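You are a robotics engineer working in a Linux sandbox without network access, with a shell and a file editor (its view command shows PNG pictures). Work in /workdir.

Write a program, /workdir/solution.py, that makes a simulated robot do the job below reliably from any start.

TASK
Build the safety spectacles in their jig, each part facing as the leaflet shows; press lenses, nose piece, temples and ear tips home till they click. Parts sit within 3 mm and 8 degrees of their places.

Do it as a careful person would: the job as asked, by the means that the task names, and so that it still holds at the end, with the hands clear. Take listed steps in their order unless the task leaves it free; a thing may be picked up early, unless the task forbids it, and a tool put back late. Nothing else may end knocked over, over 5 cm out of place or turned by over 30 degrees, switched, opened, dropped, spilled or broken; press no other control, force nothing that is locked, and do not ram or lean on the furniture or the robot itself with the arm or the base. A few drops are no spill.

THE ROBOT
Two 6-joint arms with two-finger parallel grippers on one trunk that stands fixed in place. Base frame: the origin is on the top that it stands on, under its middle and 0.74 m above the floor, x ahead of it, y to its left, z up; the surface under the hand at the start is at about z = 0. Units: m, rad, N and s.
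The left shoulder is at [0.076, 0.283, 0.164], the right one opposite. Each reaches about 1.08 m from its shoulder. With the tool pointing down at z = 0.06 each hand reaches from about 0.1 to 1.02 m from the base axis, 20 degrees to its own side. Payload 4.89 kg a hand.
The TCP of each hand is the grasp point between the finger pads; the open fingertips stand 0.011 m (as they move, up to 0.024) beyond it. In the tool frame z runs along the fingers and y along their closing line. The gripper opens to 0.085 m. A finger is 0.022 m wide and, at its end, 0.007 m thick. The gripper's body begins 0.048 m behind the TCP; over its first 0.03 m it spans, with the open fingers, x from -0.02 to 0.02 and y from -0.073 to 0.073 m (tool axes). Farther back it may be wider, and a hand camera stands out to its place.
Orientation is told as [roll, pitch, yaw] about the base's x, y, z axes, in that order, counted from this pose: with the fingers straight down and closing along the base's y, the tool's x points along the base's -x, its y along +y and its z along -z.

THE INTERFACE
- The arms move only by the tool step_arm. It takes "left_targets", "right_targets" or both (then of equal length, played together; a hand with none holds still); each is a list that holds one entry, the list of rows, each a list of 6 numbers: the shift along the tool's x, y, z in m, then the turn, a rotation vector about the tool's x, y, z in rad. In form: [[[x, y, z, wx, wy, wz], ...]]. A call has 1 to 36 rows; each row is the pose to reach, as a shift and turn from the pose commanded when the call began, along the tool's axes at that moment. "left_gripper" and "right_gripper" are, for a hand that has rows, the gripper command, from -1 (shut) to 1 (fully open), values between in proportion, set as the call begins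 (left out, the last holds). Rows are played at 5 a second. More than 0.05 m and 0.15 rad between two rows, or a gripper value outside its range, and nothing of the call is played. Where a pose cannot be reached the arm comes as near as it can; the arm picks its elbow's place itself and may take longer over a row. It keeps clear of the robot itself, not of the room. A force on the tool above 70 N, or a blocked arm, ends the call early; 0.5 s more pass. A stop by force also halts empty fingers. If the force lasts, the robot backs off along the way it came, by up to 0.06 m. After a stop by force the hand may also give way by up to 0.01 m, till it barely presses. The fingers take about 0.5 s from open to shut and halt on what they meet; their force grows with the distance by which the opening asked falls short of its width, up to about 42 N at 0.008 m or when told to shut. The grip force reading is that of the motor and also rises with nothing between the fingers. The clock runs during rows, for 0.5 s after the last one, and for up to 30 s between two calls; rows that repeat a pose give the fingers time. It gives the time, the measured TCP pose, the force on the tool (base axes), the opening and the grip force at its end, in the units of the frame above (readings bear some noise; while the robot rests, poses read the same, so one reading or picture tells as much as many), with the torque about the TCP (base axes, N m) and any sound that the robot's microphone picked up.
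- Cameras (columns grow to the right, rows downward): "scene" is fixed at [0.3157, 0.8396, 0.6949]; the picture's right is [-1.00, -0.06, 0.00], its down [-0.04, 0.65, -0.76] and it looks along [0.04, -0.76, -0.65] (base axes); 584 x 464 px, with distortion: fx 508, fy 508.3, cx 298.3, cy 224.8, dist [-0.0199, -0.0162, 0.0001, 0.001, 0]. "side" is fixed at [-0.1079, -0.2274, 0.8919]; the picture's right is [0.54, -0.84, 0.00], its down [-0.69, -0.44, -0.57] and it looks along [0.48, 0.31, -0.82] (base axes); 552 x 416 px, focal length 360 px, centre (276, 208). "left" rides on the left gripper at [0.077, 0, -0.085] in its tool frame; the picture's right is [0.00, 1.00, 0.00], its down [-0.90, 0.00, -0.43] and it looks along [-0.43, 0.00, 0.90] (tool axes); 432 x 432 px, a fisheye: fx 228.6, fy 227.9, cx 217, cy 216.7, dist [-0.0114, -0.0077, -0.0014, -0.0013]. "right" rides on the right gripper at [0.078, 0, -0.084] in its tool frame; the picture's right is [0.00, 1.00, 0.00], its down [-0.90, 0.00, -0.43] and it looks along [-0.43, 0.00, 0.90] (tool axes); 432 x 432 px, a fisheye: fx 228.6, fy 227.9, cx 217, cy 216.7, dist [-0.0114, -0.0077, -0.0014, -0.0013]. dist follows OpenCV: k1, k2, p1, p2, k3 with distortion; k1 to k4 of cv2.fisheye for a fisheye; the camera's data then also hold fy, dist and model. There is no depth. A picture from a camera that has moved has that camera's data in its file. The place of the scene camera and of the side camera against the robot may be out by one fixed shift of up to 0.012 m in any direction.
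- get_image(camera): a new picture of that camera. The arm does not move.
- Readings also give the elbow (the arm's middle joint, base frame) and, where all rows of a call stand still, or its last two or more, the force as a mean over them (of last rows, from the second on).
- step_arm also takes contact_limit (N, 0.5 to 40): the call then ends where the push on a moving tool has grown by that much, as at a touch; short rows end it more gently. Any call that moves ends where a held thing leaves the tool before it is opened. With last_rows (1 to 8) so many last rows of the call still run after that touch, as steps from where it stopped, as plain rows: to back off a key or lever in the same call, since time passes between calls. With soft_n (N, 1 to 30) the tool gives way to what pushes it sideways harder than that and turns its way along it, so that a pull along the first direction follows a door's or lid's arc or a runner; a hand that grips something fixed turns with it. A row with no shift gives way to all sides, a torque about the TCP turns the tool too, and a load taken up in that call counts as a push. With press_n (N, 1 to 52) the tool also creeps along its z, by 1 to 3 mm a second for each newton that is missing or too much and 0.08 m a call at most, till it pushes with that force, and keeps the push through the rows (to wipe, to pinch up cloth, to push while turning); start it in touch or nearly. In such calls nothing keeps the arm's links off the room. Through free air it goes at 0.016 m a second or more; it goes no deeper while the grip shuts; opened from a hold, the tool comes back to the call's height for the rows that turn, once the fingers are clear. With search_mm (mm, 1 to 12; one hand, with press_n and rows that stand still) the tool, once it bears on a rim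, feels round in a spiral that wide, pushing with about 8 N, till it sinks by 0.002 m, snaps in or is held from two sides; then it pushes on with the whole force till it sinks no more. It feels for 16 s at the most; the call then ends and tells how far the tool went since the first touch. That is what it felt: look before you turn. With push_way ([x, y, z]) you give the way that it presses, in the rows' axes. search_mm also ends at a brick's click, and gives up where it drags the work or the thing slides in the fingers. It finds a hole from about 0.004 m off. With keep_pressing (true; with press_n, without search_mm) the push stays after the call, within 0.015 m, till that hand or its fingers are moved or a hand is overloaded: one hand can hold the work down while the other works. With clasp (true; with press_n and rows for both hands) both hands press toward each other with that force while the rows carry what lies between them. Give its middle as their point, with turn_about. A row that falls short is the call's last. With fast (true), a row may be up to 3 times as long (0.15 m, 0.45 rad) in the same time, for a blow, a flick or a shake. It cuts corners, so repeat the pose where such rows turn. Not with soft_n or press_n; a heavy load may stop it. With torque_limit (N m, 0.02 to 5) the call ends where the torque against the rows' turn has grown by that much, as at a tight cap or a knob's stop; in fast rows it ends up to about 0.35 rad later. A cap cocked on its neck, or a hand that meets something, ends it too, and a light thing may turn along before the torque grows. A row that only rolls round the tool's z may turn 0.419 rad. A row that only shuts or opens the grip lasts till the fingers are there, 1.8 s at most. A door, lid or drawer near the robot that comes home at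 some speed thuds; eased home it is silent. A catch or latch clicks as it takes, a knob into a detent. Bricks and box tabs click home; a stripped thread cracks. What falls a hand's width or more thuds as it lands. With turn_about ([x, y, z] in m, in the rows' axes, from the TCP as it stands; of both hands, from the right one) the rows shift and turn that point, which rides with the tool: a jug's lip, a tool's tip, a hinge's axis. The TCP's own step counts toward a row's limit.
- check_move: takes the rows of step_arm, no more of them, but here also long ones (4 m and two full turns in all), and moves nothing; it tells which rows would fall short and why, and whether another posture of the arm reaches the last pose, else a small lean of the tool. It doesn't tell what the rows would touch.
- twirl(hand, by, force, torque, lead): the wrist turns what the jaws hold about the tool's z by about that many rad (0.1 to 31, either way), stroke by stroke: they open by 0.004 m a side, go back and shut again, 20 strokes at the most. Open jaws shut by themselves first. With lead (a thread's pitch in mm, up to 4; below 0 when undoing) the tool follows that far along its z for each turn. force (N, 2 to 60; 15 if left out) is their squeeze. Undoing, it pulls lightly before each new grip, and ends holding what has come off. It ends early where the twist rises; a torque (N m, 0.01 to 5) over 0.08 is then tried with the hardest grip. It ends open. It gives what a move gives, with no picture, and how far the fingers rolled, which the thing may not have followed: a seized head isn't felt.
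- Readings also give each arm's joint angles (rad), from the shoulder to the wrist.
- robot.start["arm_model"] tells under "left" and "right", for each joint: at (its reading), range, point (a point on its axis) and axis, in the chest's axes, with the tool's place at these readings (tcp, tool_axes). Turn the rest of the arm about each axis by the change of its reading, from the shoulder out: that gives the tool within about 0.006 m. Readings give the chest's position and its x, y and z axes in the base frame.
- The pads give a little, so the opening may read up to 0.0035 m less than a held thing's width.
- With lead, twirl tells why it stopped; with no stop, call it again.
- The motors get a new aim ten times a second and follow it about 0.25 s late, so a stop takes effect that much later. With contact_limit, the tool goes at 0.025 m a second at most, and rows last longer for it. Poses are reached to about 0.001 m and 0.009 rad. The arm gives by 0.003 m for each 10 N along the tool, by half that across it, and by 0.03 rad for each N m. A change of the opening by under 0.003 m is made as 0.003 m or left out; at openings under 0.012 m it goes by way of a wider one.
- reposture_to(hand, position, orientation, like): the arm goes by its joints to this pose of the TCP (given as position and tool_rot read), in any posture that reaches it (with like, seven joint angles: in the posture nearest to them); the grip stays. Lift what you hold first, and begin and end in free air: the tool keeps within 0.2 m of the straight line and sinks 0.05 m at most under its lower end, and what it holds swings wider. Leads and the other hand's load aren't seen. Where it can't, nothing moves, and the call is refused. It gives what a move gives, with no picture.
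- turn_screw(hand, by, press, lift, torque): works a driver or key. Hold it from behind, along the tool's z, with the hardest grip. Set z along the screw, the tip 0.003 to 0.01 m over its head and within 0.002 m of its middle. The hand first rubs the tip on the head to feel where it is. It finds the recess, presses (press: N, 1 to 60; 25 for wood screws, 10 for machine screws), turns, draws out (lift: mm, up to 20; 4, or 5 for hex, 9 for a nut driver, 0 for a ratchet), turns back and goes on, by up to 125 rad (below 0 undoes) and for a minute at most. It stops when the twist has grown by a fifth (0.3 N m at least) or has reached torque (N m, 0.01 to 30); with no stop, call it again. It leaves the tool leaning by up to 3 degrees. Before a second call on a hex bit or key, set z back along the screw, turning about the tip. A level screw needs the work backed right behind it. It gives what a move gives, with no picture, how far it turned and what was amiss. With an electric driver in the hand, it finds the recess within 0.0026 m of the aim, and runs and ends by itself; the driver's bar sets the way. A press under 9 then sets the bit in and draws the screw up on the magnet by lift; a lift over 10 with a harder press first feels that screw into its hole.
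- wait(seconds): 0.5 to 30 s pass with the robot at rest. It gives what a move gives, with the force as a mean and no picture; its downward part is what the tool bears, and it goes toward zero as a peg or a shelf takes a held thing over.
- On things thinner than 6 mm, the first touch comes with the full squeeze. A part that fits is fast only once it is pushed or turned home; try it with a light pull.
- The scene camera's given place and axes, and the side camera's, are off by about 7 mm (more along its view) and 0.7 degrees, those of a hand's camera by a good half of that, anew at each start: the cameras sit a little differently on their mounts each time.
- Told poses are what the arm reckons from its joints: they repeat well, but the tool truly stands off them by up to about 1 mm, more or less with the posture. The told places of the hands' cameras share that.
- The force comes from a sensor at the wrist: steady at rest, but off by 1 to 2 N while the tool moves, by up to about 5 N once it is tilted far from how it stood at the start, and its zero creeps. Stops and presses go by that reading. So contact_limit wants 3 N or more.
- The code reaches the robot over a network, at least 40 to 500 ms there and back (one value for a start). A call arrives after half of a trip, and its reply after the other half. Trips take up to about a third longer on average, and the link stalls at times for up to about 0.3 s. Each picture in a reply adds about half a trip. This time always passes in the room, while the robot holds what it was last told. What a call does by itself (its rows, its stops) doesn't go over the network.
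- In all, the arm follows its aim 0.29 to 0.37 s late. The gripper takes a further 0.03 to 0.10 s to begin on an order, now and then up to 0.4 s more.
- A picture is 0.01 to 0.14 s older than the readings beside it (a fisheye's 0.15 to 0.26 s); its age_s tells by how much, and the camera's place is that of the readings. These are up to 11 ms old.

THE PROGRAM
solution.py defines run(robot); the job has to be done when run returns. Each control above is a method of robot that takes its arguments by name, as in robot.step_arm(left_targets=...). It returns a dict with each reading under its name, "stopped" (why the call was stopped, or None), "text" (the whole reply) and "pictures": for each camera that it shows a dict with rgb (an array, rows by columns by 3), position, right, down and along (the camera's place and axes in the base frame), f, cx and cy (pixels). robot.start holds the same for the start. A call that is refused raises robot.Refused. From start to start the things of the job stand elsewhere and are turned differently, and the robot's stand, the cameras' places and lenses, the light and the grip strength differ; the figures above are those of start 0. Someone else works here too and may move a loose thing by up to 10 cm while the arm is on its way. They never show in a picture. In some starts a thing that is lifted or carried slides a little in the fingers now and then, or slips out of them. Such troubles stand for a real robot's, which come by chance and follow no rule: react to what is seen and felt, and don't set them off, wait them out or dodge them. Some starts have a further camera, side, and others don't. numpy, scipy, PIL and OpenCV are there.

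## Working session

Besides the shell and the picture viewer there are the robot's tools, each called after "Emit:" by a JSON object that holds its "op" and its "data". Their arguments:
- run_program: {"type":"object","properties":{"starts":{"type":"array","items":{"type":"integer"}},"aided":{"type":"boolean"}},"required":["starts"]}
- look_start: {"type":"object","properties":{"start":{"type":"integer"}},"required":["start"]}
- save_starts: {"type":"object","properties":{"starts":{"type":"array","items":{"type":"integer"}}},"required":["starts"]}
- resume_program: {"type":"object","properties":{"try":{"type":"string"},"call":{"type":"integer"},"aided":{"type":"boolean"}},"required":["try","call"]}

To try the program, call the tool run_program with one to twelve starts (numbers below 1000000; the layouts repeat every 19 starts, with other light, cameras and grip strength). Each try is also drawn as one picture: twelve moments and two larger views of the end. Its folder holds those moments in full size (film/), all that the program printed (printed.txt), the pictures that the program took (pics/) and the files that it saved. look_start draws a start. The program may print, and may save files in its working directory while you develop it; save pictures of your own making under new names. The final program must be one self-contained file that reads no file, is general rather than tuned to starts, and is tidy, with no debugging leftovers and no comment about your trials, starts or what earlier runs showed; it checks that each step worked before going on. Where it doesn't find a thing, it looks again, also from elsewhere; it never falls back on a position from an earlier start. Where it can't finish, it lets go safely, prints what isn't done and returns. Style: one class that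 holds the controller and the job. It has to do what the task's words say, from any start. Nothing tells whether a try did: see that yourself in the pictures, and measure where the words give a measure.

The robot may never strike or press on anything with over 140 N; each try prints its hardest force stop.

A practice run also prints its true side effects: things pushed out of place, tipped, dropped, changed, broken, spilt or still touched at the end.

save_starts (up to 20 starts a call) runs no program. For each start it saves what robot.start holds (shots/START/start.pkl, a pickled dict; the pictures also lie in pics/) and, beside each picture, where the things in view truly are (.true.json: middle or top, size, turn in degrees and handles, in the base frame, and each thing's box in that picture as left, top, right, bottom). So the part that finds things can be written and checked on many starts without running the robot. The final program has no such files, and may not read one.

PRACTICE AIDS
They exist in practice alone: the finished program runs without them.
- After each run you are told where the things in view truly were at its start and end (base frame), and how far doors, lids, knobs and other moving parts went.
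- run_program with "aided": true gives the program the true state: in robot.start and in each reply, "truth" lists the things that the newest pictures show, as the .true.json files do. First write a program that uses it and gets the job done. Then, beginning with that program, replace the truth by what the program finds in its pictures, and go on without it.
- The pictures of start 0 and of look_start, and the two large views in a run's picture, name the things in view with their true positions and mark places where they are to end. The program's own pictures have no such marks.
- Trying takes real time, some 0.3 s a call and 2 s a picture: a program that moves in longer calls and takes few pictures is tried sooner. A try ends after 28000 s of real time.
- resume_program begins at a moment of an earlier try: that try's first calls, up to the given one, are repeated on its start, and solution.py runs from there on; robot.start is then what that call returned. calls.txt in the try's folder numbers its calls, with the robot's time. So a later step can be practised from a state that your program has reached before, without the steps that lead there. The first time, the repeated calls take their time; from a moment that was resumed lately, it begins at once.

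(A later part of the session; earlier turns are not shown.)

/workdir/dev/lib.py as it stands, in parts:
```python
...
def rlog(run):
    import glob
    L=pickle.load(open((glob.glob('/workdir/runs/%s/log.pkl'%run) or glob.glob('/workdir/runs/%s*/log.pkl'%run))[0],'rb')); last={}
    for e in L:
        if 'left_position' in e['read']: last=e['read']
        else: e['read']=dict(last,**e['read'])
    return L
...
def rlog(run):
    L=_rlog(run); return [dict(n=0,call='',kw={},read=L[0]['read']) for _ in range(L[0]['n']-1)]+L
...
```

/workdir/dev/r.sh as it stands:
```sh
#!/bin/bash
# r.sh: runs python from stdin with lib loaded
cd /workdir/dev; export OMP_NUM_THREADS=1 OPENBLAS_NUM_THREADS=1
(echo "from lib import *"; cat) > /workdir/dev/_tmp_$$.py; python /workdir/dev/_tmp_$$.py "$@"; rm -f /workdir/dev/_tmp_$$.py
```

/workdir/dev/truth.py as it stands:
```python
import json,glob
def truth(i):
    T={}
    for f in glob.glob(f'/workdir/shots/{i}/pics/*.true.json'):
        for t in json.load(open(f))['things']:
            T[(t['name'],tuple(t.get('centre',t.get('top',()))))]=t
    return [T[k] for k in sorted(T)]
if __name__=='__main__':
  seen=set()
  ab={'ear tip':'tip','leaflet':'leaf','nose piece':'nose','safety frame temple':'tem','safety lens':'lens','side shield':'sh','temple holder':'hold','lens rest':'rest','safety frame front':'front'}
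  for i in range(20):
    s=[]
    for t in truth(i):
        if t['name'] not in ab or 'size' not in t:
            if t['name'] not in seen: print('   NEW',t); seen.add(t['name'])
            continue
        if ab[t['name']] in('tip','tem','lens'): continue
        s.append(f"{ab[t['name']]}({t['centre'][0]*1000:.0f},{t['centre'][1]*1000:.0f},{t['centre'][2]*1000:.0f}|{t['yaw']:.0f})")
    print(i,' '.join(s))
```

```bash
cd /workdir; cat src/20_arm.py
```

```text
# ---------------------------------------------------------------- arm and hand

HANDS = ("left", "right")
OTHER = {"left": "right", "right": "left"}
DOWN = pose(axes=np.diag([-1.0, 1.0, -1.0]))
WIDEST = 0.085
SPARE = 0.007
CAMERA = np.array([0.0775, 0.0, -0.0845])


def hand_pose(place, yaw=0.0, lean=0.0):
    """A tool pose with the fingers down; a positive lean lowers the camera's side."""
    return pose(place) @ turn("z", yaw) @ turn("y", -lean) @ DOWN


def finger_reach(opening):
    """How far the fingertips stand beyond the TCP: they swing on an arc as they shut."""
    return np.sqrt(0.05715 ** 2 - (opening / 2 - 0.0053) ** 2) - 0.0328


def arm_build(model, chest):
    """The lengths and joint ranges of an arm, from the robot's description of it."""
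    point, axis = np.array(model["point"]), np.array(model["axis"])
    side = np.sign(axis[0][2])
    across = side * axis[1]
    tool_z = np.array(model["tool_axes"])[2]
    wrist = point[6] + tool_z * ((point[5] - point[6]) @ tool_z)
    return SimpleNamespace(
        base=point[0] + chest, side=side, ranges=np.array(model["range"])[[0, 1, 3, 4, 5, 6]],
        upper=norm(np.cross(point[3] - point[1], across)), fore=norm(np.cross(point[4] - point[3], across)),
        shoulder=(point[1] - point[0]) @ across, offset=(point[5] - point[0]) @ across,
        wrist=norm(wrist - point[5]), hand=norm(model["tcp"] - wrist))


def wrist_axes(arm, place, tool_z):
    """The wrist's place, the arm's bearing, its sideways axis and the middle wrist axis."""
    wrist = place - arm.hand * tool_z
    x, y = (wrist - arm.base)[:2]
    bearing = np.arctan2(y, x) - arm.side * np.arcsin(min(1.0, arm.offset / np.hypot(x, y)))
    across = np.array([-np.sin(bearing), np.cos(bearing), 0.0])
    middle = np.cross(tool_z, across)
    return wrist, bearing, across, middle / (norm(middle) + 1e-9)


def posture(arm, T):
    """The elbow-up posture at a tool pose: joints, their room to the limits, links as capsules."""
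    tool_z = T[:3, 2]
    wrist, bearing, across, middle = wrist_axes(arm, T[:3, 3], tool_z)
    ahead, inward = np.array([across[1], -across[0], 0.0]), arm.side * across
    knuckle = wrist - arm.wrist * middle
    out, up = (knuckle - arm.base) @ ahead, (knuckle - arm.base)[2]
    bend = np.arccos(np.clip((out ** 2 + up ** 2 - arm.upper ** 2 - arm.fore ** 2)
                             / (2 * arm.upper * arm.fore), -1, 1))
    lift = np.arctan2(out, up) - np.arctan2(arm.fore * np.sin(bend), arm.upper + arm.fore * np.cos(bend))
    joints = np.array([
        arm.side * bearing, lift, bend, lift + bend + np.arctan2(middle[2], middle @ ahead),
        np.arccos(np.clip(tool_z @ inward, -1, 1)), np.arctan2(T[:3, 1] @ middle, -T[:3, 0] @ middle)])
    room = min((joints - arm.ranges[:, 0]).min(), (arm.ranges[:, 1] - joints).min(),
               bend - 0.35, np.sin(joints[4]) - 0.3, 4 * ((wrist - arm.base) @ ahead - 0.08))
    elbow = arm.base + arm.upper * (np.sin(lift) * ahead + [0.0, 0.0, np.cos(lift)])
    forearm_end = knuckle - arm.offset * inward
    links = [(arm.base * [1, 1, 0], arm.base, 0.07),
             (arm.base, arm.base + (arm.shoulder + 0.02) * inward, 0.064),
             (arm.base + arm.shoulder * inward, elbow + arm.shoulder * inward, 0.052),
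             (elbow, elbow + (arm.shoulder + 0.02) * inward, 0.064),
             (elbow, forearm_end, 0.044),
             (forearm_end - 0.025 * inward, knuckle, 0.044),
             (knuckle - 0.025 * middle, wrist, 0.044),
             (wrist - 0.025 * tool_z, T[:3, 3] - 0.105 * tool_z, 0.044)]
    return SimpleNamespace(joints=joints, room=room, links=links)


def straight(A, B, stride=0.045):
    """Poses from A to B, a row apart, the last being B."""
    step = between(A, B)
    count = max(1, int(np.ceil(max(norm(step[:3]) / stride, norm(step[3:]) / 0.14))))
    return [nudge(A, step * k / count) for k in range(1, count + 1)]


def swing(arm, A, B):
    """Like straight, but the hand turns the way round that its last joint allows."""
    rolls = [posture(arm, T).joints[5] for T in (A, B)]
    count = max(len(straight(A, B)), int(abs(rolls[1] - rolls[0]) / 0.14))
    while True:
        way = [A]
        for share in np.arange(1, count + 1) / count:
            blend = A + share * (B - A)
            tool_z = blend[:3, 2] / norm(blend[:3, 2])
            middle = wrist_axes(arm, blend[:3, 3], tool_z)[3]
            unrolled = pose(blend[:3, 3], np.array([-middle, np.cross(middle, tool_z), tool_z]).T)
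            way.append(unrolled @ turn("z", np.degrees(rolls[0] + share * (rolls[1] - rolls[0]))))
        rows = [T for before, after in zip(way, way[1:]) for T in straight(before, after)]
        if len(rows) == count or count > 60:
            return rows
        count += 1 + count // 8


def filled(x, y, z, step, radius):
    """Balls (x, y, z, radius) that fill a box given by its three ranges in mm."""
    axes = [np.linspace(low + radius, high - radius, int(np.ceil((high - low - 2 * radius) / step)) + 1)
            for low, high in (x, y, z)]
    return np.array([(*place, radius) for place in itertools.product(*axes)]) * MM


# A finger, measured from the middle of its tip's inner edge, and what stays still on the hand.
FINGER = np.concatenate([filled((-11, 11), (0, 7), (-10, 0), 3, 0.5),
                         filled((-11, 11), (0, 7), (-38, -8), 4, 3.4),
                         filled((-8, 8), (5, 13.5), (-40, -6), 4, 4),
                         filled((-14, 14), (0, 32), (-58, -39), 7, 7)])
PALM = np.concatenate([filled((-20, 20), (-44, 44), (-105, -49), 12, 12),
                       filled((-16, 16), (-70, 70), (-78, -52), 12, 12),
                       filled((-57, -25), (-18, 18), (-122, -82), 10, 7),
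                       filled((67, 102), (-19, 19), (-119, -82), 9, 9),
                       filled((36, 76), (-10, 10), (-128, -102), 10, 9)])


@functools.lru_cache(maxsize=500)
def finger_balls(opening):
    """Balls that fill both fingers at an opening, in the tool's axes."""
    finger = FINGER + [0, opening / 2, finger_reach(opening), 0]
    knuckle = np.linspace([0, opening / 2 + 0.022, finger_reach(opening) - 0.05, 0.017],
                          [0, 0.057, -0.066, 0.017], 5)
    half = np.concatenate([finger, knuckle])
    return np.concatenate([half, half * [1, -1, 1, 1]])


def finger_blocks(opening):
    """The two fingers' ends as blocks, a little wider than they are."""
    half, tip = opening / 2 / MM + 0.3, finger_reach(opening) / MM
    return [block(-12, 12, side * half, side * (half + thick), tip - 45, tip - short)
            for side in (-1, 1) for thick, short in ((7.5, -0.7), (14, 5))]


def hand_balls(opening):
    return np.concatenate([finger_balls(opening), PALM])


def link_balls(links):
    return np.concatenate([np.linspace([*a, r], [*b, r], int(norm(b - a) / 0.025) + 2) for a, b, r in links])


def specks(points):
    """Points as balls of no size."""
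    return np.pad(points, ((0, 0), (0, 1)))


def carry(T, balls):
    return np.column_stack([apply(T, balls[:, :3]), balls[:, 3]])


def solids(T, shape):
    """The boxes round a shape's pieces at the pose T, each as its pose and half sizes."""
    return [(T @ pose((piece.min(0) + piece.max(0)) / 2), (piece.max(0) - piece.min(0)) / 2) for piece in shape]


def packed(boxes):
    """Boxes as arrays: poses, half sizes and half extents along the base's axes."""
    poses, half = (np.array(column) for column in zip(*boxes))
    return poses, half, (np.abs(poses[:, :3, :3]) @ half[..., None])[..., 0]


def clearance(balls, pack):
    """The least distance between balls and packed boxes, up to 0.04; below zero where they overlap."""
    poses, half, extent = pack
    low, high = (balls[:, :3] - balls[:, 3:]).min(0) - 0.04, (balls[:, :3] + balls[:, 3:]).max(0) + 0.04
    near = ((poses[:, :3, 3] + extent > low) & (poses[:, :3, 3] - extent < high)).all(1)
    out = np.abs((balls[:, :3] - poses[near, None, :3, 3]) @ poses[near, :3, :3]) - half[near, None]
    return (norm(np.maximum(out, 0), axis=2) + np.minimum(out.max(2), 0) - balls[:, 3]).min(initial=0.04)


def apart(some, others):
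    """The least distance between two sets of balls, up to 0.07."""
    low, high = some[:, :3].min(0) - 0.12, some[:, :3].max(0) + 0.12
    others = others[((others[:, :3] + others[:, 3:] > low) & (others[:, :3] - others[:, 3:] < high)).all(1)]
    return ((cdist(some[:, :3], others[:, :3]) - some[:, 3:]).min(0) - others[:, 3]).min(initial=0.07)


POLE = solids(shift(-0.005, 0, 0.1) @ turn("y", -12), [block(-18, 18, -18, 18, 0, 700)])
POLE_PACK = packed(POLE)
TRUNK = POLE + solids(np.eye(4), [block(-44, 44, -44, 44, 0, 75), block(-100, 70, -28, 28, 75, 104)])
TRUNK_BALLS = link_balls([(np.array(a), np.array(b), radius) for a, b, radius in (
    ((0, 0, 0), (0, 0, 0.04), 0.05), ((-0.07, 0, 0.085), (0.045, 0, 0.085), 0.033),
    ((0, 0, 0.1), (-0.13, 0, 0.7), 0.022))])
PARKED = {"left": hand_pose((0.47, 0.4, 0.42)), "right": hand_pose((0.47, -0.4, 0.42))}
# Raised and turned inward, an arm has its shoulder out of the way of what lies by its foot.
TUCKED = {"left": hand_pose((0.3, 0.1, 0.55)), "right": hand_pose((0.3, -0.1, 0.55))}


# ---------------------------------------------------------------- grips

@functools.cache
def skin(kind):
    """Points spread over and through a part."""
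    pieces = []
    for piece in SHAPES[kind]:
        corners = piece[::3] if len(piece) > 16 else piece
        steps = int(np.ptp(piece, axis=0).max() / 0.002) + 2
        pieces.append(np.linspace(corners[:, None], corners[None], steps).reshape(-1, 3))
    points = np.concatenate(pieces)
    return points[np.unique(np.rint(points / 0.0015), axis=0, return_index=True)[1]]


def fingertip_poses(kind, axis, spot, ideal):
    """Poses of the fingertips round a spot on a part, and the way up for those that stand just over the table."""
    for angle, side in itertools.product(range(-180, 180, 15), (0, -3, 3, -5.5, 5.5, -8, 8)):
        aimed = pose(np.array(spot) * MM) @ CLOSING[axis] @ hand_pose((0, 0, 0), 0, angle) @ shift(side * MM)
        for depth in {ideal, 1.5, 3, 0.5 * ideal + 3}:
            yield angle, aimed @ shift(z=depth * MM), np.zeros(3)
        for rest, floor in itertools.product(RESTS[kind][kind not in STANDING:], FLOORS.get(kind, (0.0007,))):
            up = rest[2, :3]
            if abs(up @ aimed[:3, 1]) < 0.2 and up @ aimed[:3, 2] < -0.4:
                corner = (apply(aimed, [(-0.011, 0, 0), (0.011, 0, 0)]) @ up).min()
                yield angle, shift(*up * ((skin(kind) @ up).min() + floor - corner)) @ aimed, up


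@functools.cache
def grips(kind):
    """The ways to hold a part, each with the tool's pose in the part's axes, the width and a cost."""
    points, found = skin(kind), []
    for rank, (axis, spot, width, ideal, builds) in enumerate(HOLDS[kind]):
        for angle, tips, up in fingertip_poses(kind, axis, spot, ideal):
            x, y, z = apply(inverse(tips), points).T
            held, firm = (y[(np.abs(x) < 0.011 - edge) & (z < -edge) & (z > -0.06)] for edge in (0, 0.0014))
            if len(firm) and all(abs(np.ptp(some) - width * MM) < 0.0016 for some in (held, firm)):
                tool = tips @ shift(0, (held.min() + held.max()) / 2, -finger_reach(np.ptp(held)))
                side, _, behind = apply(inverse(tips), np.array(spot) * MM) / MM
                cost = 0.5 * rank + abs(behind + ideal) / ideal + (side / 8) ** 2 + 2 * (1 - len(firm) / len(held)) ** 2
                found.append(SimpleNamespace(tool=tool, width=round(np.ptp(held), 4), builds=builds, cost=cost,
                                             group=(rank, angle), up=up))
    return found


def roomy(kind, T, options, pack):
    """Those of the grips whose fingers have room round a part at T, shut and a little open."""
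    steepest = 65 if kind in STANDING else 95
    return [grip for grip in options if 180 - tilt(T @ grip.tool) < steepest and all(
        clearance(carry(T @ grip.tool, finger_balls(grip.width + spare)), pack) > 0.0006 for spare in (0, SPARE))]


def wide_enough(kind, T, grip, spare):
    """An opening at which the fingers pass straight up and down by a part at T."""
    opening, up = grip.width + spare, (T @ grip.tool)[2, :3]
    x, y, z = (apply(inverse(grip.tool), skin(kind)) - np.arange(0, 0.05, 0.004)[:, None, None] * up).T
    met = (np.abs(x) < 0.011) & (np.abs(y) > opening / 2 - 0.001) & (z < finger_reach(opening))
    return min(grip.width + 5 * SPARE, WIDEST) if met.any() else opening


def pushers(points, step, lean):
    """Tool poses from which the shut fingers push a part's points along a step, by their foot or their middle."""
    way, middle = step / norm(step), points.mean(0)
    across = np.cross(way, (0, 0, 1))
    for level, aside, yaw in itertools.product((max(points[:, 2].min(), 0) + 0.0015, middle[2]),
                                               (0, 0.005, -0.005), (90, -90, 0, 180)):
        tip = (*(middle + aside * across)[:2], level + 0.011 * np.sin(np.radians(abs(lean))))
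        T = hand_pose(tip, np.degrees(np.arctan2(way[1], way[0])) + yaw, lean) @ shift(z=-finger_reach(0.0))
        balls = carry(T, finger_balls(0.0))
        balls = balls[balls[:, 2] - balls[:, 3] < points[:, 2].max() + 0.004]
        rear = (points[np.abs((points - tip) @ across) < 0.016] @ way).min()
        yield shift(*way * (rear - 0.003 - (balls[:, :3] @ way + balls[:, 3]).max(initial=way @ tip))) @ T


def centred(tool, planned, width):
    """A tool's pose in a part's axes, once the closing pads have squared the part up between them."""
    T, pad = inverse(tool), shift(z=finger_reach(width) - 0.004)
    square = twist([0, 0, 0, *np.cross((T @ planned)[:3, 1], (0, 1, 0))])
    T = pad @ square @ inverse(pad) @ T
    return inverse(shift(y=-(T @ planned @ pad)[1, 3]) @ T)
```

```bash
cd /workdir/dev; export OMP_NUM_THREADS=1 OPENBLAS_NUM_THREADS=1; (python hx.py 0 1 2 3 4 5 6 7 8 9 > /tmp/h1.txt 2>&1 &) ; (python hx.py 10 11 12 13 14 15 16 17 18 > /tmp/h2.txt 2>&1 &); cat nq.sh; cat nt.sh; grep -n "####" ../runs/031_start{7,14,17,18}/notes.txt | cut -c1-170
```

```text
#!/bin/bash
# nq.sh RUN a b: terse notes
./nt.sh "$@" | grep -v -E " stock | still | shield sup| slide " | awk '/ peck /{p=p" "$8; next} /SLID/{s++; if(s>2) next} !/SLID/{s=0} {if(p)print "   pecks"p; p=""; print}' | sed 's/  */ /g' | cut -c1-${W:-120}
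#!/bin/bash
# nt.sh RUN [from] [to]: short notes
awk -v a=${2:-0} -v b=${3:-99999} '{n=($1 ~ /^[0-9]+$/)?$1:($2=="TEST"?$3:$2); if(n+0>=a && n+0<=b) print}' /workdir/runs/$1/notes.txt | grep -v -E "\['head pan[^']*'\]| there | calib | slid | grip | frame sup 0.[3-9]| temple sup" | cut -c1-${W:-170}
../runs/031_start7/notes.txt:12:  89 trouble #### the lens slipped out of the fingers 
../runs/031_start7/notes.txt:14:  142 trouble #### the lens is not where it was seen 
../runs/031_start7/notes.txt:24:  235 trouble #### the lens is not where it was seen 
../runs/031_start7/notes.txt:47:  384 trouble #### the temple slipped out of the fingers 
../runs/031_start7/notes.txt:54:  448 trouble #### the temple slipped out of the fingers 
../runs/031_start14/notes.txt:37:  226 trouble #### the temple slipped out of the fingers 
../runs/031_start14/notes.txt:44:  286 trouble #### the temple slipped out of the fingers 
../runs/031_start14/notes.txt:77:  416 trouble #### the temple does not go in 
../runs/031_start14/notes.txt:88:  557 trouble #### the temple slipped out of the fingers 
../runs/031_start14/notes.txt:140:  813 trouble #### the ear tip slipped out of the fingers 
../runs/031_start14/notes.txt:142:  977 trouble #### no grip takes the ear tip to its seat 
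../runs/031_start14/notes.txt:144:  1139 trouble #### no grip takes the ear tip to its seat 
../runs/031_start14/notes.txt:146:  1301 trouble #### no grip takes the ear tip to its seat 
../runs/031_start14/notes.txt:148:  1463 trouble #### no grip takes the ear tip to its seat 
../runs/031_start17/notes.txt:36:  229 trouble #### the temple slipped out of the fingers 
../runs/031_start17/notes.txt:46:  339 trouble #### the temple slipped out of the fingers 
../runs/031_start17/notes.txt:52:  400 trouble #### the grip on the temple missed 
../runs/031_start17/notes.txt:84:  587 trouble #### the side shield slipped out of the fingers 
../runs/031_start18/notes.txt:40:  234 trouble #### the temple slipped out of the fingers 
../runs/031_start18/notes.txt:47:  295 trouble #### the temple slipped out of the fingers 
../runs/031_start18/notes.txt:108:  559 trouble #### the temple does not go in 
../runs/031_start18/notes.txt:111:  612 trouble #### no grip takes the temple to its seat 
../runs/031_start18/notes.txt:113:  654 trouble #### no grip takes the temple to its seat 
../runs/031_start18/notes.txt:160:  893 trouble #### the ear tip slipped out of the fingers 
../runs/031_start18/notes.txt:198:  1049 trouble #### the ear tip does not go in 
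../runs/031_start18/notes.txt:218:  1162 trouble #### the ear tip does not go in 
../runs/031_start18/notes.txt:239:  1292 trouble #### the ear tip does not go in 
```

```bash
cd /workdir/dev; W=400 ./nt.sh 031_start7 0 300; echo; W=170 ./nq.sh 031_start14 286 600; echo; ./nq.sh 031_start17 339 460; cat sv.py
```

```text
31 stock lens 0.88 [1.0, -0.6, -1.0] y-178 t6 | lens 0.83 [0.8, -0.5, -1.9] y2 t3 | ear  0.93 [-0.3, 0.4, -0.5] y0 t0 | ear  0.92 [0.5, -0.3, -0.5] y0 t0 | nose 0.76 [0.7, -1.2, 2.4] y-3 t6 | temp 0.72 [0.3, 0.1, 0.4] y0 t0 | temp 0.68 [0.3, -0.4, 0.4] y0 t0 | side 0.69 [0.0, -1.0, 0.5] y-2 t1 | side 0.64 [-0.2, -0.6, 1.3] y-2 t3 clutter 14
60 stock lens 0.86 [0.7, -0.6, -1.2] y-176 t8 | lens 0.82 [0.9, -0.4, -1.2] y-177 t2 | ear  0.97 [0.1, -0.3, -0.2] y0 t0 | ear  0.84 [0.7, -0.8, -0.2] y0 t0 | nose 0.79 [-0.3, -1.4, -0.2] y2 t-10 | temp 0.66 [0.4, -0.6, 0.5] y0 t0 | temp 0.61 [0.5, -0.4, 0.4] y0 t0 | side 0.82 [0.8, -0.4, 0.4] y0 t1 | side 0.62 [0.8, -0.2, 0.3] y1 t1 clutter 12
 78 plan lens right lean 0/0 w 33.7 open 48 cost -0.4 score 0.96  err [0.9, -0.2, -0.6] y0 t0 
   DROP TEST 88
   SLID 89 lens [-1.3, -0.8, 43.7] y-1 t-10 w 0.0
  89 trouble #### the lens slipped out of the fingers 
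124 stock lens 0.69 [361.5, 216.8, 46.3] y-29 t113 | lens 0.45 [0.9, -0.4, -1.2] y-177 t2 | ear  0.98 [-0.6, -0.3, -0.4] y0 t0 | ear  0.96 [0.4, -0.9, -0.5] y0 t0 | nose 0.80 [0.2, -2.7, 2.0] y4 t-15 | temp 0.75 [-0.0, -0.2, 0.3] y0 t0 | temp 0.71 [-0.1, -1.0, 0.4] y0 t0 | side 0.70 [-0.0, -0.9, -0.4] y-2 t2 | side 0.61 [0.3, -1.3, -0.8] y2 t1 clutter 14
  142 trouble #### the lens is not where it was seen 
173 stock lens 0.45 [0.9, -0.4, -1.2] y-177 t2 | lens 0.40 [308.7, 248.2, 19.7] y-9 t74 | ear  0.94 [-0.3, 0.1, -0.4] y0 t0 | ear  0.93 [0.7, -0.6, -0.4] y0 t0 | nose 0.76 [-1.8, -2.6, 5.6] y172 t131 | temp 0.69 [0.2, -0.4, 0.4] y0 t0 | temp 0.69 [0.1, 0.3, 0.3] y0 t0 | side 0.67 [0.1, -1.4, 1.0] y-1 t2 | side 0.66 [-0.4, 0.3, 0.2] y-3 t3 clutter 12
 191 plan lens left lean 0/0 w 33.7 open 48 cost -0.4 score 0.74  err [0.7, -1.0, -0.4] y0 t0 
  202 held sup 0.98 n 106 moved [0.1, 0.2, -0.1, -0.5, -0.1, -0.2] err [0.0, 0.1, -0.5] y0 t0 
  204 peck u 0.0 v 0.0 height 0.9 
  214 press push 37.7 sunk -1.4 snap
  235 trouble #### the lens is not where it was seen 
266 stock lens 0.80 [0.0, 0.1, -2.4] y1 t-3 | ear  0.96 [-0.5, -0.1, -0.4] y0 t0 | ear  0.95 [0.5, -0.7, -0.4] y0 t0 | nose 0.76 [0.3, -2.0, 2.4] y-4 t7 | temp 0.70 [0.1, -0.3, 0.4] y0 t0 | temp 0.67 [0.0, -0.6, 0.4] y0 t0 | side 0.68 [0.1, -0.9, -0.2] y-2 t2 | side 0.64 [0.0, -1.6, 0.2] y-1 t0 clutter 13
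 282 plan lens right lean 11/0 w 33.7 open 48 cost -0.3 score 0.94  err [0.6, -0.5, 0.3] y0 t1 
  292 held sup 0.87 n 113 moved [0.9, 0.1, 0.0, -1.7, -0.1, -0.0] err [0.8, 0.0, -0.4] y0 t-1 
  294 peck u 0.0 v 0.0 height 1.6 

 SLID 286 temple [-67.7, 1.6, 132.5] y0 t-89 w 0.0
 286 trouble #### the temple slipped out of the fingers 
 336 plan temple left lean 40/45 w 6.0 open 20 cost 3.0 score 0.81 err [-1.3, 5.6, -1.9] y43 t-5 
 SLID 348 temple [0.6, 0.5, 2.4] y77 t-95 w 4.4
 350 held sup 0.31 n 40 moved [0.4, 0.1, 0.1, -0.9, -0.2, -0.0] err [-2.4, -0.2, -5.2] y90 t-177 
 pecks -0.8
 356 press push 38.6 sunk -0.8 
 365 watch sup 0.69 n 64 moved [-0.0, 17.6, -6.0, 147.9, 0.5, -0.4] err [-2.8, 3.4, -10.9] y90 t-169 
 371 held sup 0.12 n 33 moved [-0.1, 0.2, 0.1, -0.5, -0.1, 0.0] err [-2.3, 2.3, -11.5] y90 t-174 
 pecks -6.1
 SLID 379 temple [0.4, -0.0, -2.9] y89 t-165 w 4.8
 SLID 380 temple [1.5, 0.0, -1.8] y89 t-164 w 4.8
 383 press push 46.0 sunk -16.1 
 396 watch sup 0.41 n 152 moved [1.1, -25.2, 5.9, -199.7, -0.8, -1.1] err [-1.4, -4.7, -23.8] y90 t-152 
 402 held sup 0.09 n 27 moved [-0.3, 0.0, 0.0, -0.0, -0.2, 0.0] err [-2.0, 0.3, -23.9] y89 t-174 
 pecks -5.6
 413 press push 46.2 sunk -14.6 
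 SLID 414 temple [2.0, 0.3, -1.5] y89 t-175 w 4.4
 416 trouble #### the temple does not go in 
 SLID 418 temple [0.6, 0.1, 2.0] y24 t-26 w 4.4
 MOVED 422 safety frame temple by 7 to [375, 71, 6]
 526 floor height -2.5 
 MOVED 527 safety frame temple by 11 to [385, 76, 2]
 527 shove x 29.5 y 5.2 went 16.3 
 549 plan temple right lean 15/74 w 6.0 open 20 cost 5.9 score 0.84 err [0.8, 0.7, -0.2] y14 t0 
 ! 557 ['stopped in row 7 (right hand): the held thing left the tool; the commanded pose is now the measured one']
 557 trouble #### the temple slipped out of the fingers 

 SLID 339 temple [-22.3, 6.4, 90.9] y170 t-30 w 0.0
 339 trouble #### the temple slipped out of the fingers 
 391 plan temple left lean 5/0 w 11.0 open 25 cost 0.2 score 0.83 VIA TABLE err [-1.2, -0.2, 0.6] y-89 t0 
 ! 398 ['stopped in row 2 (left hand): the force on the tool passed its limit at 70 N (the readings are from after the s
 451 plan temple left lean 0/0 w 11.0 open 25 cost 0.3 score 0.84 VIA TABLE err [-0.3, -0.0, 0.2] y-13 t0 
"""sv.py RUN n1 n2 ... : logged pictures with the believed things drawn on"""
from lib import *
L=rlog(sys.argv[1]); ims=[]; sc=float(__import__('os').environ.get('SC',1.5))
for n in map(int,sys.argv[2:]):
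    e=[x for x in L if 'pic' in x and x['n']<=n][-1]; v=logview(e)
    im=cv2.resize(np.clip(v.rgb[:,:,::-1],0,255).astype(np.uint8),None,fx=sc,fy=sc,interpolation=cv2.INTER_CUBIC)
    if not __import__('os').environ.get('RAW'):
      for c in cv2.findContours(v.open.astype(np.uint8),cv2.RETR_LIST,cv2.CHAIN_APPROX_NONE)[0]: cv2.polylines(im,[(c*sc).astype(int)],True,(200,0,200),1)
      for t in e['things']:
        if t['kind'] in('leaflet','jig'): continue
        T=inverse(v.camera)@t['pose']
        if T[2,3]<0.03: continue
        try: i,j,s,_=outline(v,SHAPES[t['kind']],T,3)
        except Exception: continue
        C=np.concatenate(SHAPES[t['kind']])
        for p in pixels(v,apply(T,C[i]+s*(C[j]-C[i]))): cv2.circle(im,tuple(np.rint((p+.5)*sc-.5).astype(int)),0,(0,255,255),-1)
    cv2.putText(im,'%d %s %s'%(e['n'],v.hand,e['where'][-2]),(5,18),0,.55,(255,255,255),1); ims.append(im)
mont(ims,'../v/a.png',min(len(ims),3 if sc<1.3 else 2))
```

```bash
cd /workdir/dev; ./r.sh <<'E'
L=rlog('031_start7')
print([(e['n'],e['kw']['camera'],e['where'][-2]) for e in L[:270] if 'pic' in e])
for e in L[:270]:
    if 'pic' in e and e['n'] in (range(90,130)): print(e['n'],[(x['centre'],x['tilt']) for x in e['read']['truth'] if 'lens' in x['name'] and 'rest' not in x['name']])
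E
```

```text
[(5, 'left', 'overview'), (8, 'left', 'overview'), (12, 'left', 'overview'), (15, 'left', 'overview'), (21, 'right', 'overview'), (24, 'right', 'overview'), (28, 'right', 'overview'), (31, 'right', 'overview'), (34, 'right', 'look_round'), (37, 'right', 'look_round'), (40, 'right', 'look_round'), (43, 'right', 'look_round'), (49, 'left', 'look_round'), (53, 'left', 'look_round'), (56, 'left', 'look_round'), (60, 'left', 'look_round'), (67, 'right', 'look_round'), (70, 'right', 'look_round'), (73, 'right', 'look_round'), (81, 'right', 'last_look'), (97, 'left', 'overview'), (100, 'left', 'overview'), (104, 'left', 'overview'), (107, 'left', 'overview'), (114, 'right', 'overview'), (117, 'right', 'overview'), (121, 'right', 'overview'), (124, 'right', 'overview'), (130, 'left', 'look_round'), (133, 'left', 'look_round'), (136, 'left', 'look_round'), (139, 'left', 'look_round'), (142, 'left', 'look_round'), (147, 'left', 'overview'), (150, 'left', 'overview'), (154, 'left', 'overview'), (157, 'left', 'overview'), (163, 'right', 'overview'), (166, 'right', 'overview'), (170, 'right', 'overview'), (173, 'right', 'overview'), (179, 'left', 'look_round'), (183, 'left', 'look_round'), (186, 'left', 'look_round'), (195, 'left', 'last_look'), (202, 'left', 'line_up'), (223, 'left', 'look_round'), (226, 'left', 'look_round'), (229, 'left', 'look_round'), (232, 'left', 'look_round'), (235, 'left', 'look_round'), (240, 'left', 'overview'), (243, 'left', 'overview'), (247, 'left', 'overview'), (250, 'left', 'overview'), (256, 'right', 'overview'), (259, 'right', 'overview'), (263, 'right', 'overview'), (266, 'right', 'overview')]
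97 [([0.299, 0.319, 0.02], 11), ([0.27, 0.274, 0.025], 0)]
100 [([0.299, 0.319, 0.02], 11), ([0.27, 0.274, 0.025], 0)]
104 [([0.299, 0.319, 0.02], 11), ([0.27, 0.274, 0.025], 0)]
107 [([0.299, 0.319, 0.02], 11), ([0.27, 0.274, 0.025], 0)]
114 [([0.299, 0.319, 0.02], 11), ([0.27, 0.274, 0.025], 0)]
117 [([0.299, 0.319, 0.02], 11), ([0.27, 0.274, 0.025], 0)]
121 [([0.299, 0.319, 0.02], 11), ([0.27, 0.274, 0.025], 0)]
124 [([0.299, 0.319, 0.02], 11), ([0.27, 0.274, 0.025], 0)]
```

```bash
cd /workdir; sed -n 330,567p src/30_vision.py
```

```text
            over -= np.clip(np.median(over[own * view.open > 0]), -0.03, 0.03)
        possible = grown(own, 2) | (green > 0.15) * (surface == 0)
        excess = np.where(possible, np.minimum(excess, over), excess)
    smoke = (ramp(excess - 0.3 * np.maximum(green - 0.25, 0), 0.025, 0.06) * ramp(light - excess, 0.45, 0.25)
             * ramp(grown(cool, 2), 0.5, 0.3))
    closed = cv2.morphologyEx(smoke, cv2.MORPH_CLOSE, cv2.getStructuringElement(cv2.MORPH_ELLIPSE, (21, 21)))
    view.maps["smoke"] = np.where((light > 0.3) & (green < 0.15) & (behind == 0), closed, smoke)


def without(view, colour, explained, blanked):
    """A copy of a view in which explained things have lost a colour and blanked ones don't count."""
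    copy = SimpleNamespace(**vars(view))
    copy.maps = view.maps | {colour: view.maps[colour] * (1 - cover(view, explained, 2))}
    copy.open = view.open * (1 - cover(view, blanked, 3))
    return copy


def within(points, boxes, margin):
    inside = np.zeros(len(points), bool)
    for T, half in boxes:
        inside |= (np.abs(apply(inverse(T), points)) < half + margin).all(1)
    return inside


def lumps(views, colour, low, high, step, boxes):
    """The groups of points in space that have a colour in the views and lie outside the boxes."""
    grid = lattice(low, np.add(high, step), step)
    points = grid.reshape(-1, 3)
    rough = votes(views, colour, grid[::3, ::3, ::3] + step, radius=2 * step)[0] > 0.3
    likely = np.flatnonzero(rough[np.ix_(*(np.arange(size) // 3 for size in grid.shape[:3]))])
    likely = likely[votes(views, colour, points[likely])[0] > 0.3]
    likely = likely[~within(points[likely], boxes, 0.002)]
    share, count = votes(views, colour, points[likely], boxes)
    filled = np.zeros(len(points), bool)
    filled[likely] = share * count > np.maximum(0.65 * count, min(1.4, 0.65 * len(views)))
    labels = ndimage.label(filled.reshape(grid.shape[:3]), np.ones((3, 3, 3)))[0].ravel()[filled]
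    points, sizes = points[filled].astype(float), np.bincount(labels, minlength=1)[1:]
    return [points[labels == label] for label in np.argsort(-sizes)[:80] + 1 if sizes[label - 1] * step ** 3 > 1.5e-7]


def patch(view, colour, lump, step, boxes):
    """The pixels of a colour that belong to a lump, and those near it in which it could be seen."""
    uv = np.rint(project(view, lump)).astype(int)
    uv = uv[((uv >= 0) & (uv < view.open.shape[::-1])).all(1)]
    near = np.zeros(view.open.shape, np.uint8)
    near[uv[:, 1], uv[:, 0]] = 1
    distance = norm(lump.mean(0) - view.camera[:3, 3])
    away = cv2.distanceTransform(1 - near, cv2.DIST_L2, 3) * distance / view.focal[0]
    shown = (away < 0.03) & (view.open > 0)
    lines = sight_lines(view, np.argwhere(shown)[:, ::-1]) @ view.camera[:3, :3].T
    stop = np.minimum(distance, (view.camera[2, 3] - np.percentile(lump[:, 2], 30)) / np.maximum(-lines[:, 2], 0.05))
    shown[shown] = ~hidden(view.camera[:3, 3], view.camera[:3, 3] + lines * stop[:, None], boxes)
    return np.float32(view.maps[colour]) * (away < 1.6 * step) * shown, shown


def grazing_planes(view, area, shown):
    """Planes through the camera that touch a patch of pixels from all sides, as (normal, offset)."""
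    labels = ndimage.label(area > 0.5)[0]
    sizes = np.bincount(labels[labels > 0], minlength=1)
    uv = np.argwhere((sizes > 0.15 * sizes.max())[labels])[:, ::-1]
    if len(uv) < 8:
        return np.zeros((0, 4))
    lines = sight_lines(view, uv) @ view.camera[:3, :3].T
    sight, *across = np.linalg.svd(lines.mean(0)[None])[2]
    sight = sight * np.sign(sight @ lines[0])
    angle = np.arange(20) * np.pi / 10
    sides = np.column_stack([np.cos(angle), np.sin(angle)]) @ across
    extent = lines @ sides.T / (lines @ sight)[:, None]
    normals = sides - (extent.max(0) + 0.3 / view.focal[0])[:, None] * sight
    u, v = uv[extent.argmax(0)].T
    normals = normals[cv2.erode(shown.astype(np.uint8), np.ones((5, 5), np.uint8))[v, u] > 0]
    return np.column_stack([normals, normals @ view.camera[:3, 3]])


def wedge_in(corners, planes, turns):
    """For each rotation, the place at which the corners touch the planes best, and the misfit."""
    normals = planes[:, :3]
    wanted = planes[:, 3] - np.concatenate([(normals @ some @ corners.T).max(2)
                                            for some in np.array_split(turns, len(turns) // 500 + 1)])
    solve = np.linalg.pinv(normals).T
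    places = wanted @ solve
    for _ in range(3):
        places += np.clip(wanted - places @ normals.T, -0.0015, 0.0015) @ solve
    return places, np.log1p(((wanted - places @ normals.T) / 0.0015) ** 2).mean(1)


def likely_poses(kind, planes):
    """Distinct poses in which a part fits between grazing planes: resting ones, then any."""
    corners = np.concatenate(SHAPES[kind])
    corners = corners[ConvexHull(corners).vertices]
    random = np.random.default_rng(0)
    resting = np.array([(turn("z", yaw) @ rest)[:3, :3] for rest in RESTS[kind] for yaw in range(0, 360, 5)])
    free = Rotation.random(3000, random_state=random).as_matrix()
    for spread in (0.1, 0.04):
        best = free[np.argsort(wedge_in(corners, planes, free)[1])[:150]]
        free = Rotation.from_rotvec(random.normal(0, spread, (1500, 3))).as_matrix() @ np.repeat(best, 10, 0)
    found = []
    for turns in (resting, free):
        places, misfit = wedge_in(corners, planes, turns)
        for _ in range(5):
            best = misfit.argmin()
            found.append(pose(places[best], turns[best]))
            misfit[np.einsum("nij,ij->n", turns, turns[best]) > 2.75] = np.inf
    return found


def overlap(shape, T, views, patches):
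    """The share that a shape's pixels and a lump's pixels have in common."""
    both = either = 1e-6
    for view, (area, shown) in zip(views, patches):
        covered = area[(silhouette(view, shape, T) > 0) & shown]
        scale = norm(T[:3, 3] - view.camera[:3, 3])
        both += scale * covered.sum()
        either += scale * (len(covered) + area.sum() - covered.sum())
    return both / either


def rest_angle(kind, T):
    """Degrees from the nearest of a part's resting poses, and that pose's index."""
    angles = np.degrees(np.arccos(np.clip([rest[2, :3] @ T[2, :3] for rest in RESTS[kind]], -1, 1)))
    return angles.min(), angles.argmin()


def centre(kind, T):
    corners = np.concatenate(SHAPES[kind])
    return apply(T, (corners.min(0) + corners.max(0)) / 2)


def distinct(kind, found):
    """Scored poses of a part, best first, without those that lie on a better one."""
    found = sorted(found, key=lambda one: -one[0])
    return [(score, T) for rank, (score, T) in enumerate(found)
            if all(norm(centre(kind, T) - centre(kind, better)) > 0.012 for _, better in found[:rank])]


def through_lump(lump, views, boxes):
    """Poses of a temple that runs through a lump, which may be no more than a stretch of it."""
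    axis = np.linalg.svd(lump - lump.mean(0), full_matrices=False)[2][0]
    points = lump.mean(0) + np.arange(-115, 116)[:, None] * MM * axis
    share, count = votes(views, "faint", points, boxes, 0.0015)
    first = np.convolve((2 * share - 1) * np.minimum(count, 1), np.ones(116), "valid").argmax()
    across = np.cross(axis, (0.0, 1e-3, 1.0))
    across /= norm(across)
    return [pose(points[first + end], np.column_stack([across, np.cross(way, across), way])) @ turn("z", roll)
            @ shift(y=-0.0015) for end, way in ((0, axis), (115, -axis)) for roll in (90, -90, 0, 180)]


def recognise(kind, lump, step, views, boxes, stands):
    """The pose of a part that explains a lump best, with a score from 0 to 1.

    Stands are poses in which a fixture could be holding it, each with a bonus to its score.
    """
    shape, colour = SHAPES[kind], COLOURS[kind]
    rods = through_lump(lump, views, boxes) if kind == "temple" and norm(np.ptp(lump, axis=0)) > 0.025 else []
    lump = np.concatenate([lump] + [apply(T, np.arange(116)[:, None] * MM * (0, 0, 1)) for T in rods[:1]])
    patches = [patch(view, colour, lump, step, boxes) for view in views]
    planes = np.concatenate([grazing_planes(view, *one) for view, one in zip(views, patches)])
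    if len(planes) < 16 or np.linalg.svd(planes[:, :3])[1][-1] < 0.3:
        return 0.0, None
    areas = np.array([area.sum() for area, _ in patches])
    best = [views[index] for index in np.argsort(-areas)[:8] if areas[index] > 8]

    def merit(T):
        sunk = ramp(-apply(T, np.concatenate(shape))[:, 2].min(), 0.003, 0.01)
        angle, rest = rest_angle(kind, T)
        return overlap(shape, T, views, patches) + (0.04 if rest else 0.08) * ramp(angle, 20, 5) - 0.3 * sunk

    guesses = [(T, (2, 2, 0.5, 0.5, 0.5, 1), bonus) for T, bonus in stands
               if norm(centre(kind, T) - lump.mean(0)) < 0.03]
    guesses += [(T, (3, 3, 3, 6, 6, 6), 0.0) for T in sorted(likely_poses(kind, planes) + rods, key=merit)[-4:]]
    results = []
    for T, spread, bonus in guesses:
        found = fit(shape, colour, T, best, freedom(T, spread, pose(centre(kind, T))), boxes, (4, 3, 2))
        results.append((0.6 * merit(found.pose) + 0.4 * found.support + bonus, found.pose))
    return max(results, key=lambda result: result[0])


def stripe(views, T, boxes):
    """How much brighter a temple at T is where its stripe belongs than on the other half of that face."""
    total, count = 0.0, 3.0
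    for view in views:
        facing = (view.camera - T)[:3, 3] @ T[:3, 0] / norm((view.camera - T)[:3, 3])
        points = apply(T, MM * np.array([(2.2 * np.sign(facing), y, z) for y in (2.5, -2.5) for z in range(10, 37, 2)]))
        uv = project(view, points)
        seen = (sample(view.open, uv) * ~hidden(view.camera[:3, 3], points, boxes)).reshape(2, -1).min(0) * facing ** 2
        total += seen @ np.subtract(*sample(view.maps["light"], uv).reshape(2, -1))
        count += seen.sum()
    return total / count


def by_stripe(views, T, boxes):
    """Of the four poses in which a temple looks much as at T, that which its outline and stripe bear out."""
    middle = shift(0, 0.0012, 0.0575) @ turn("x", -1.3)
    alike = [T] + [T @ middle @ turn(axis, 180) @ inverse(middle) for axis in "xyz"]
    fits = [fit(SHAPES["temple"], "striped", other, views, freedom(other, (1, 1, 1, 1, 1, 1), other @ middle), boxes,
                (3, 2)) for other in alike]
    merits = [2 * found.support + np.clip(stripe(views, found.pose, boxes), -0.4, 0.4) for found in fits]
    best = np.argmax(np.add(merits, (0.2, 0, 0, 0)))
    return fits[best].pose if best else T


def laid_flat(T):
    """The pose of a lying temple, rolled onto its nearer face: pictures tell little of its roll."""
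    roll = np.degrees(np.arctan(T[2, 1] / (T[2, 0] + 1e-9)))
    return T @ shift(y=0.0015) @ turn("z", roll) @ shift(y=-0.0015) if tilt(T) > 40 > abs(roll) else T


def find_sleeve(views, T, boxes):
    """A score and a pose for a shield on the temple at T, from the stretch in which the temple's blue is hidden."""
    heights = np.arange(0, 116) * MM
    axis = np.column_stack([0 * heights, np.interp(heights, (0.03, 0.088), (-0.001, 0.0025)), heights])
    share, count = votes(views, "blue", apply(T, axis), boxes)
    covered = np.where(count > 0.5, 1 - 2 * share, 0)
    scores = [covered[low + 2:low + 18].mean() - covered[low + 26:low + 36].mean() - 0.004 * low for low in range(80)]
    return max(scores) / 2, T @ shift(z=heights[np.argmax(scores)])


def creaminess(views, T):
    """How bright and warm the top of a plate at T is, against the mat."""
    points = apply(T, lattice((-0.07, -0.06, 0.012), (0.07, 0.06, 0.012), 0.01).reshape(-1, 3))
    return np.median(np.concatenate([
        sample(view.maps["light"] - 3 * view.maps["cool"], uv)[sample(view.open, uv) > 0.9]
        for view in views for uv in [project(view, points)]]))


def find_clutter(views):
    """Boxes round whatever is left standing on the mat in the views."""
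    grid = lattice((*TABLE[0], 0.008), (*TABLE[1], 0.2), 0.012)
    share, count = votes(views, "solid", grid, radius=0)
    filled = np.cumprod((share > 0.8) & (count > 1.5), axis=2).sum(2)
    boxes = []
    for i, j in itertools.product(range(0, filled.shape[0], 3), range(0, filled.shape[1], 3)):
        tile = filled[i:i + 3, j:j + 3]
        if (tile > 0).sum() > 1:
            cells = grid[i:i + 3, j:j + 3, 0][tile > 0]
            low, high = cells.min(0) - 0.008, cells.max(0) + (0.008, 0.008, 0.012 * tile.max())
            boxes.append((pose((low + high) / 2), (high - low) / 2))
    return boxes
```

```bash
cd /workdir/dev; SC=1.2 python sv.py 031_start7 97 107 133 136 179 183
```

```text
(no output)
```

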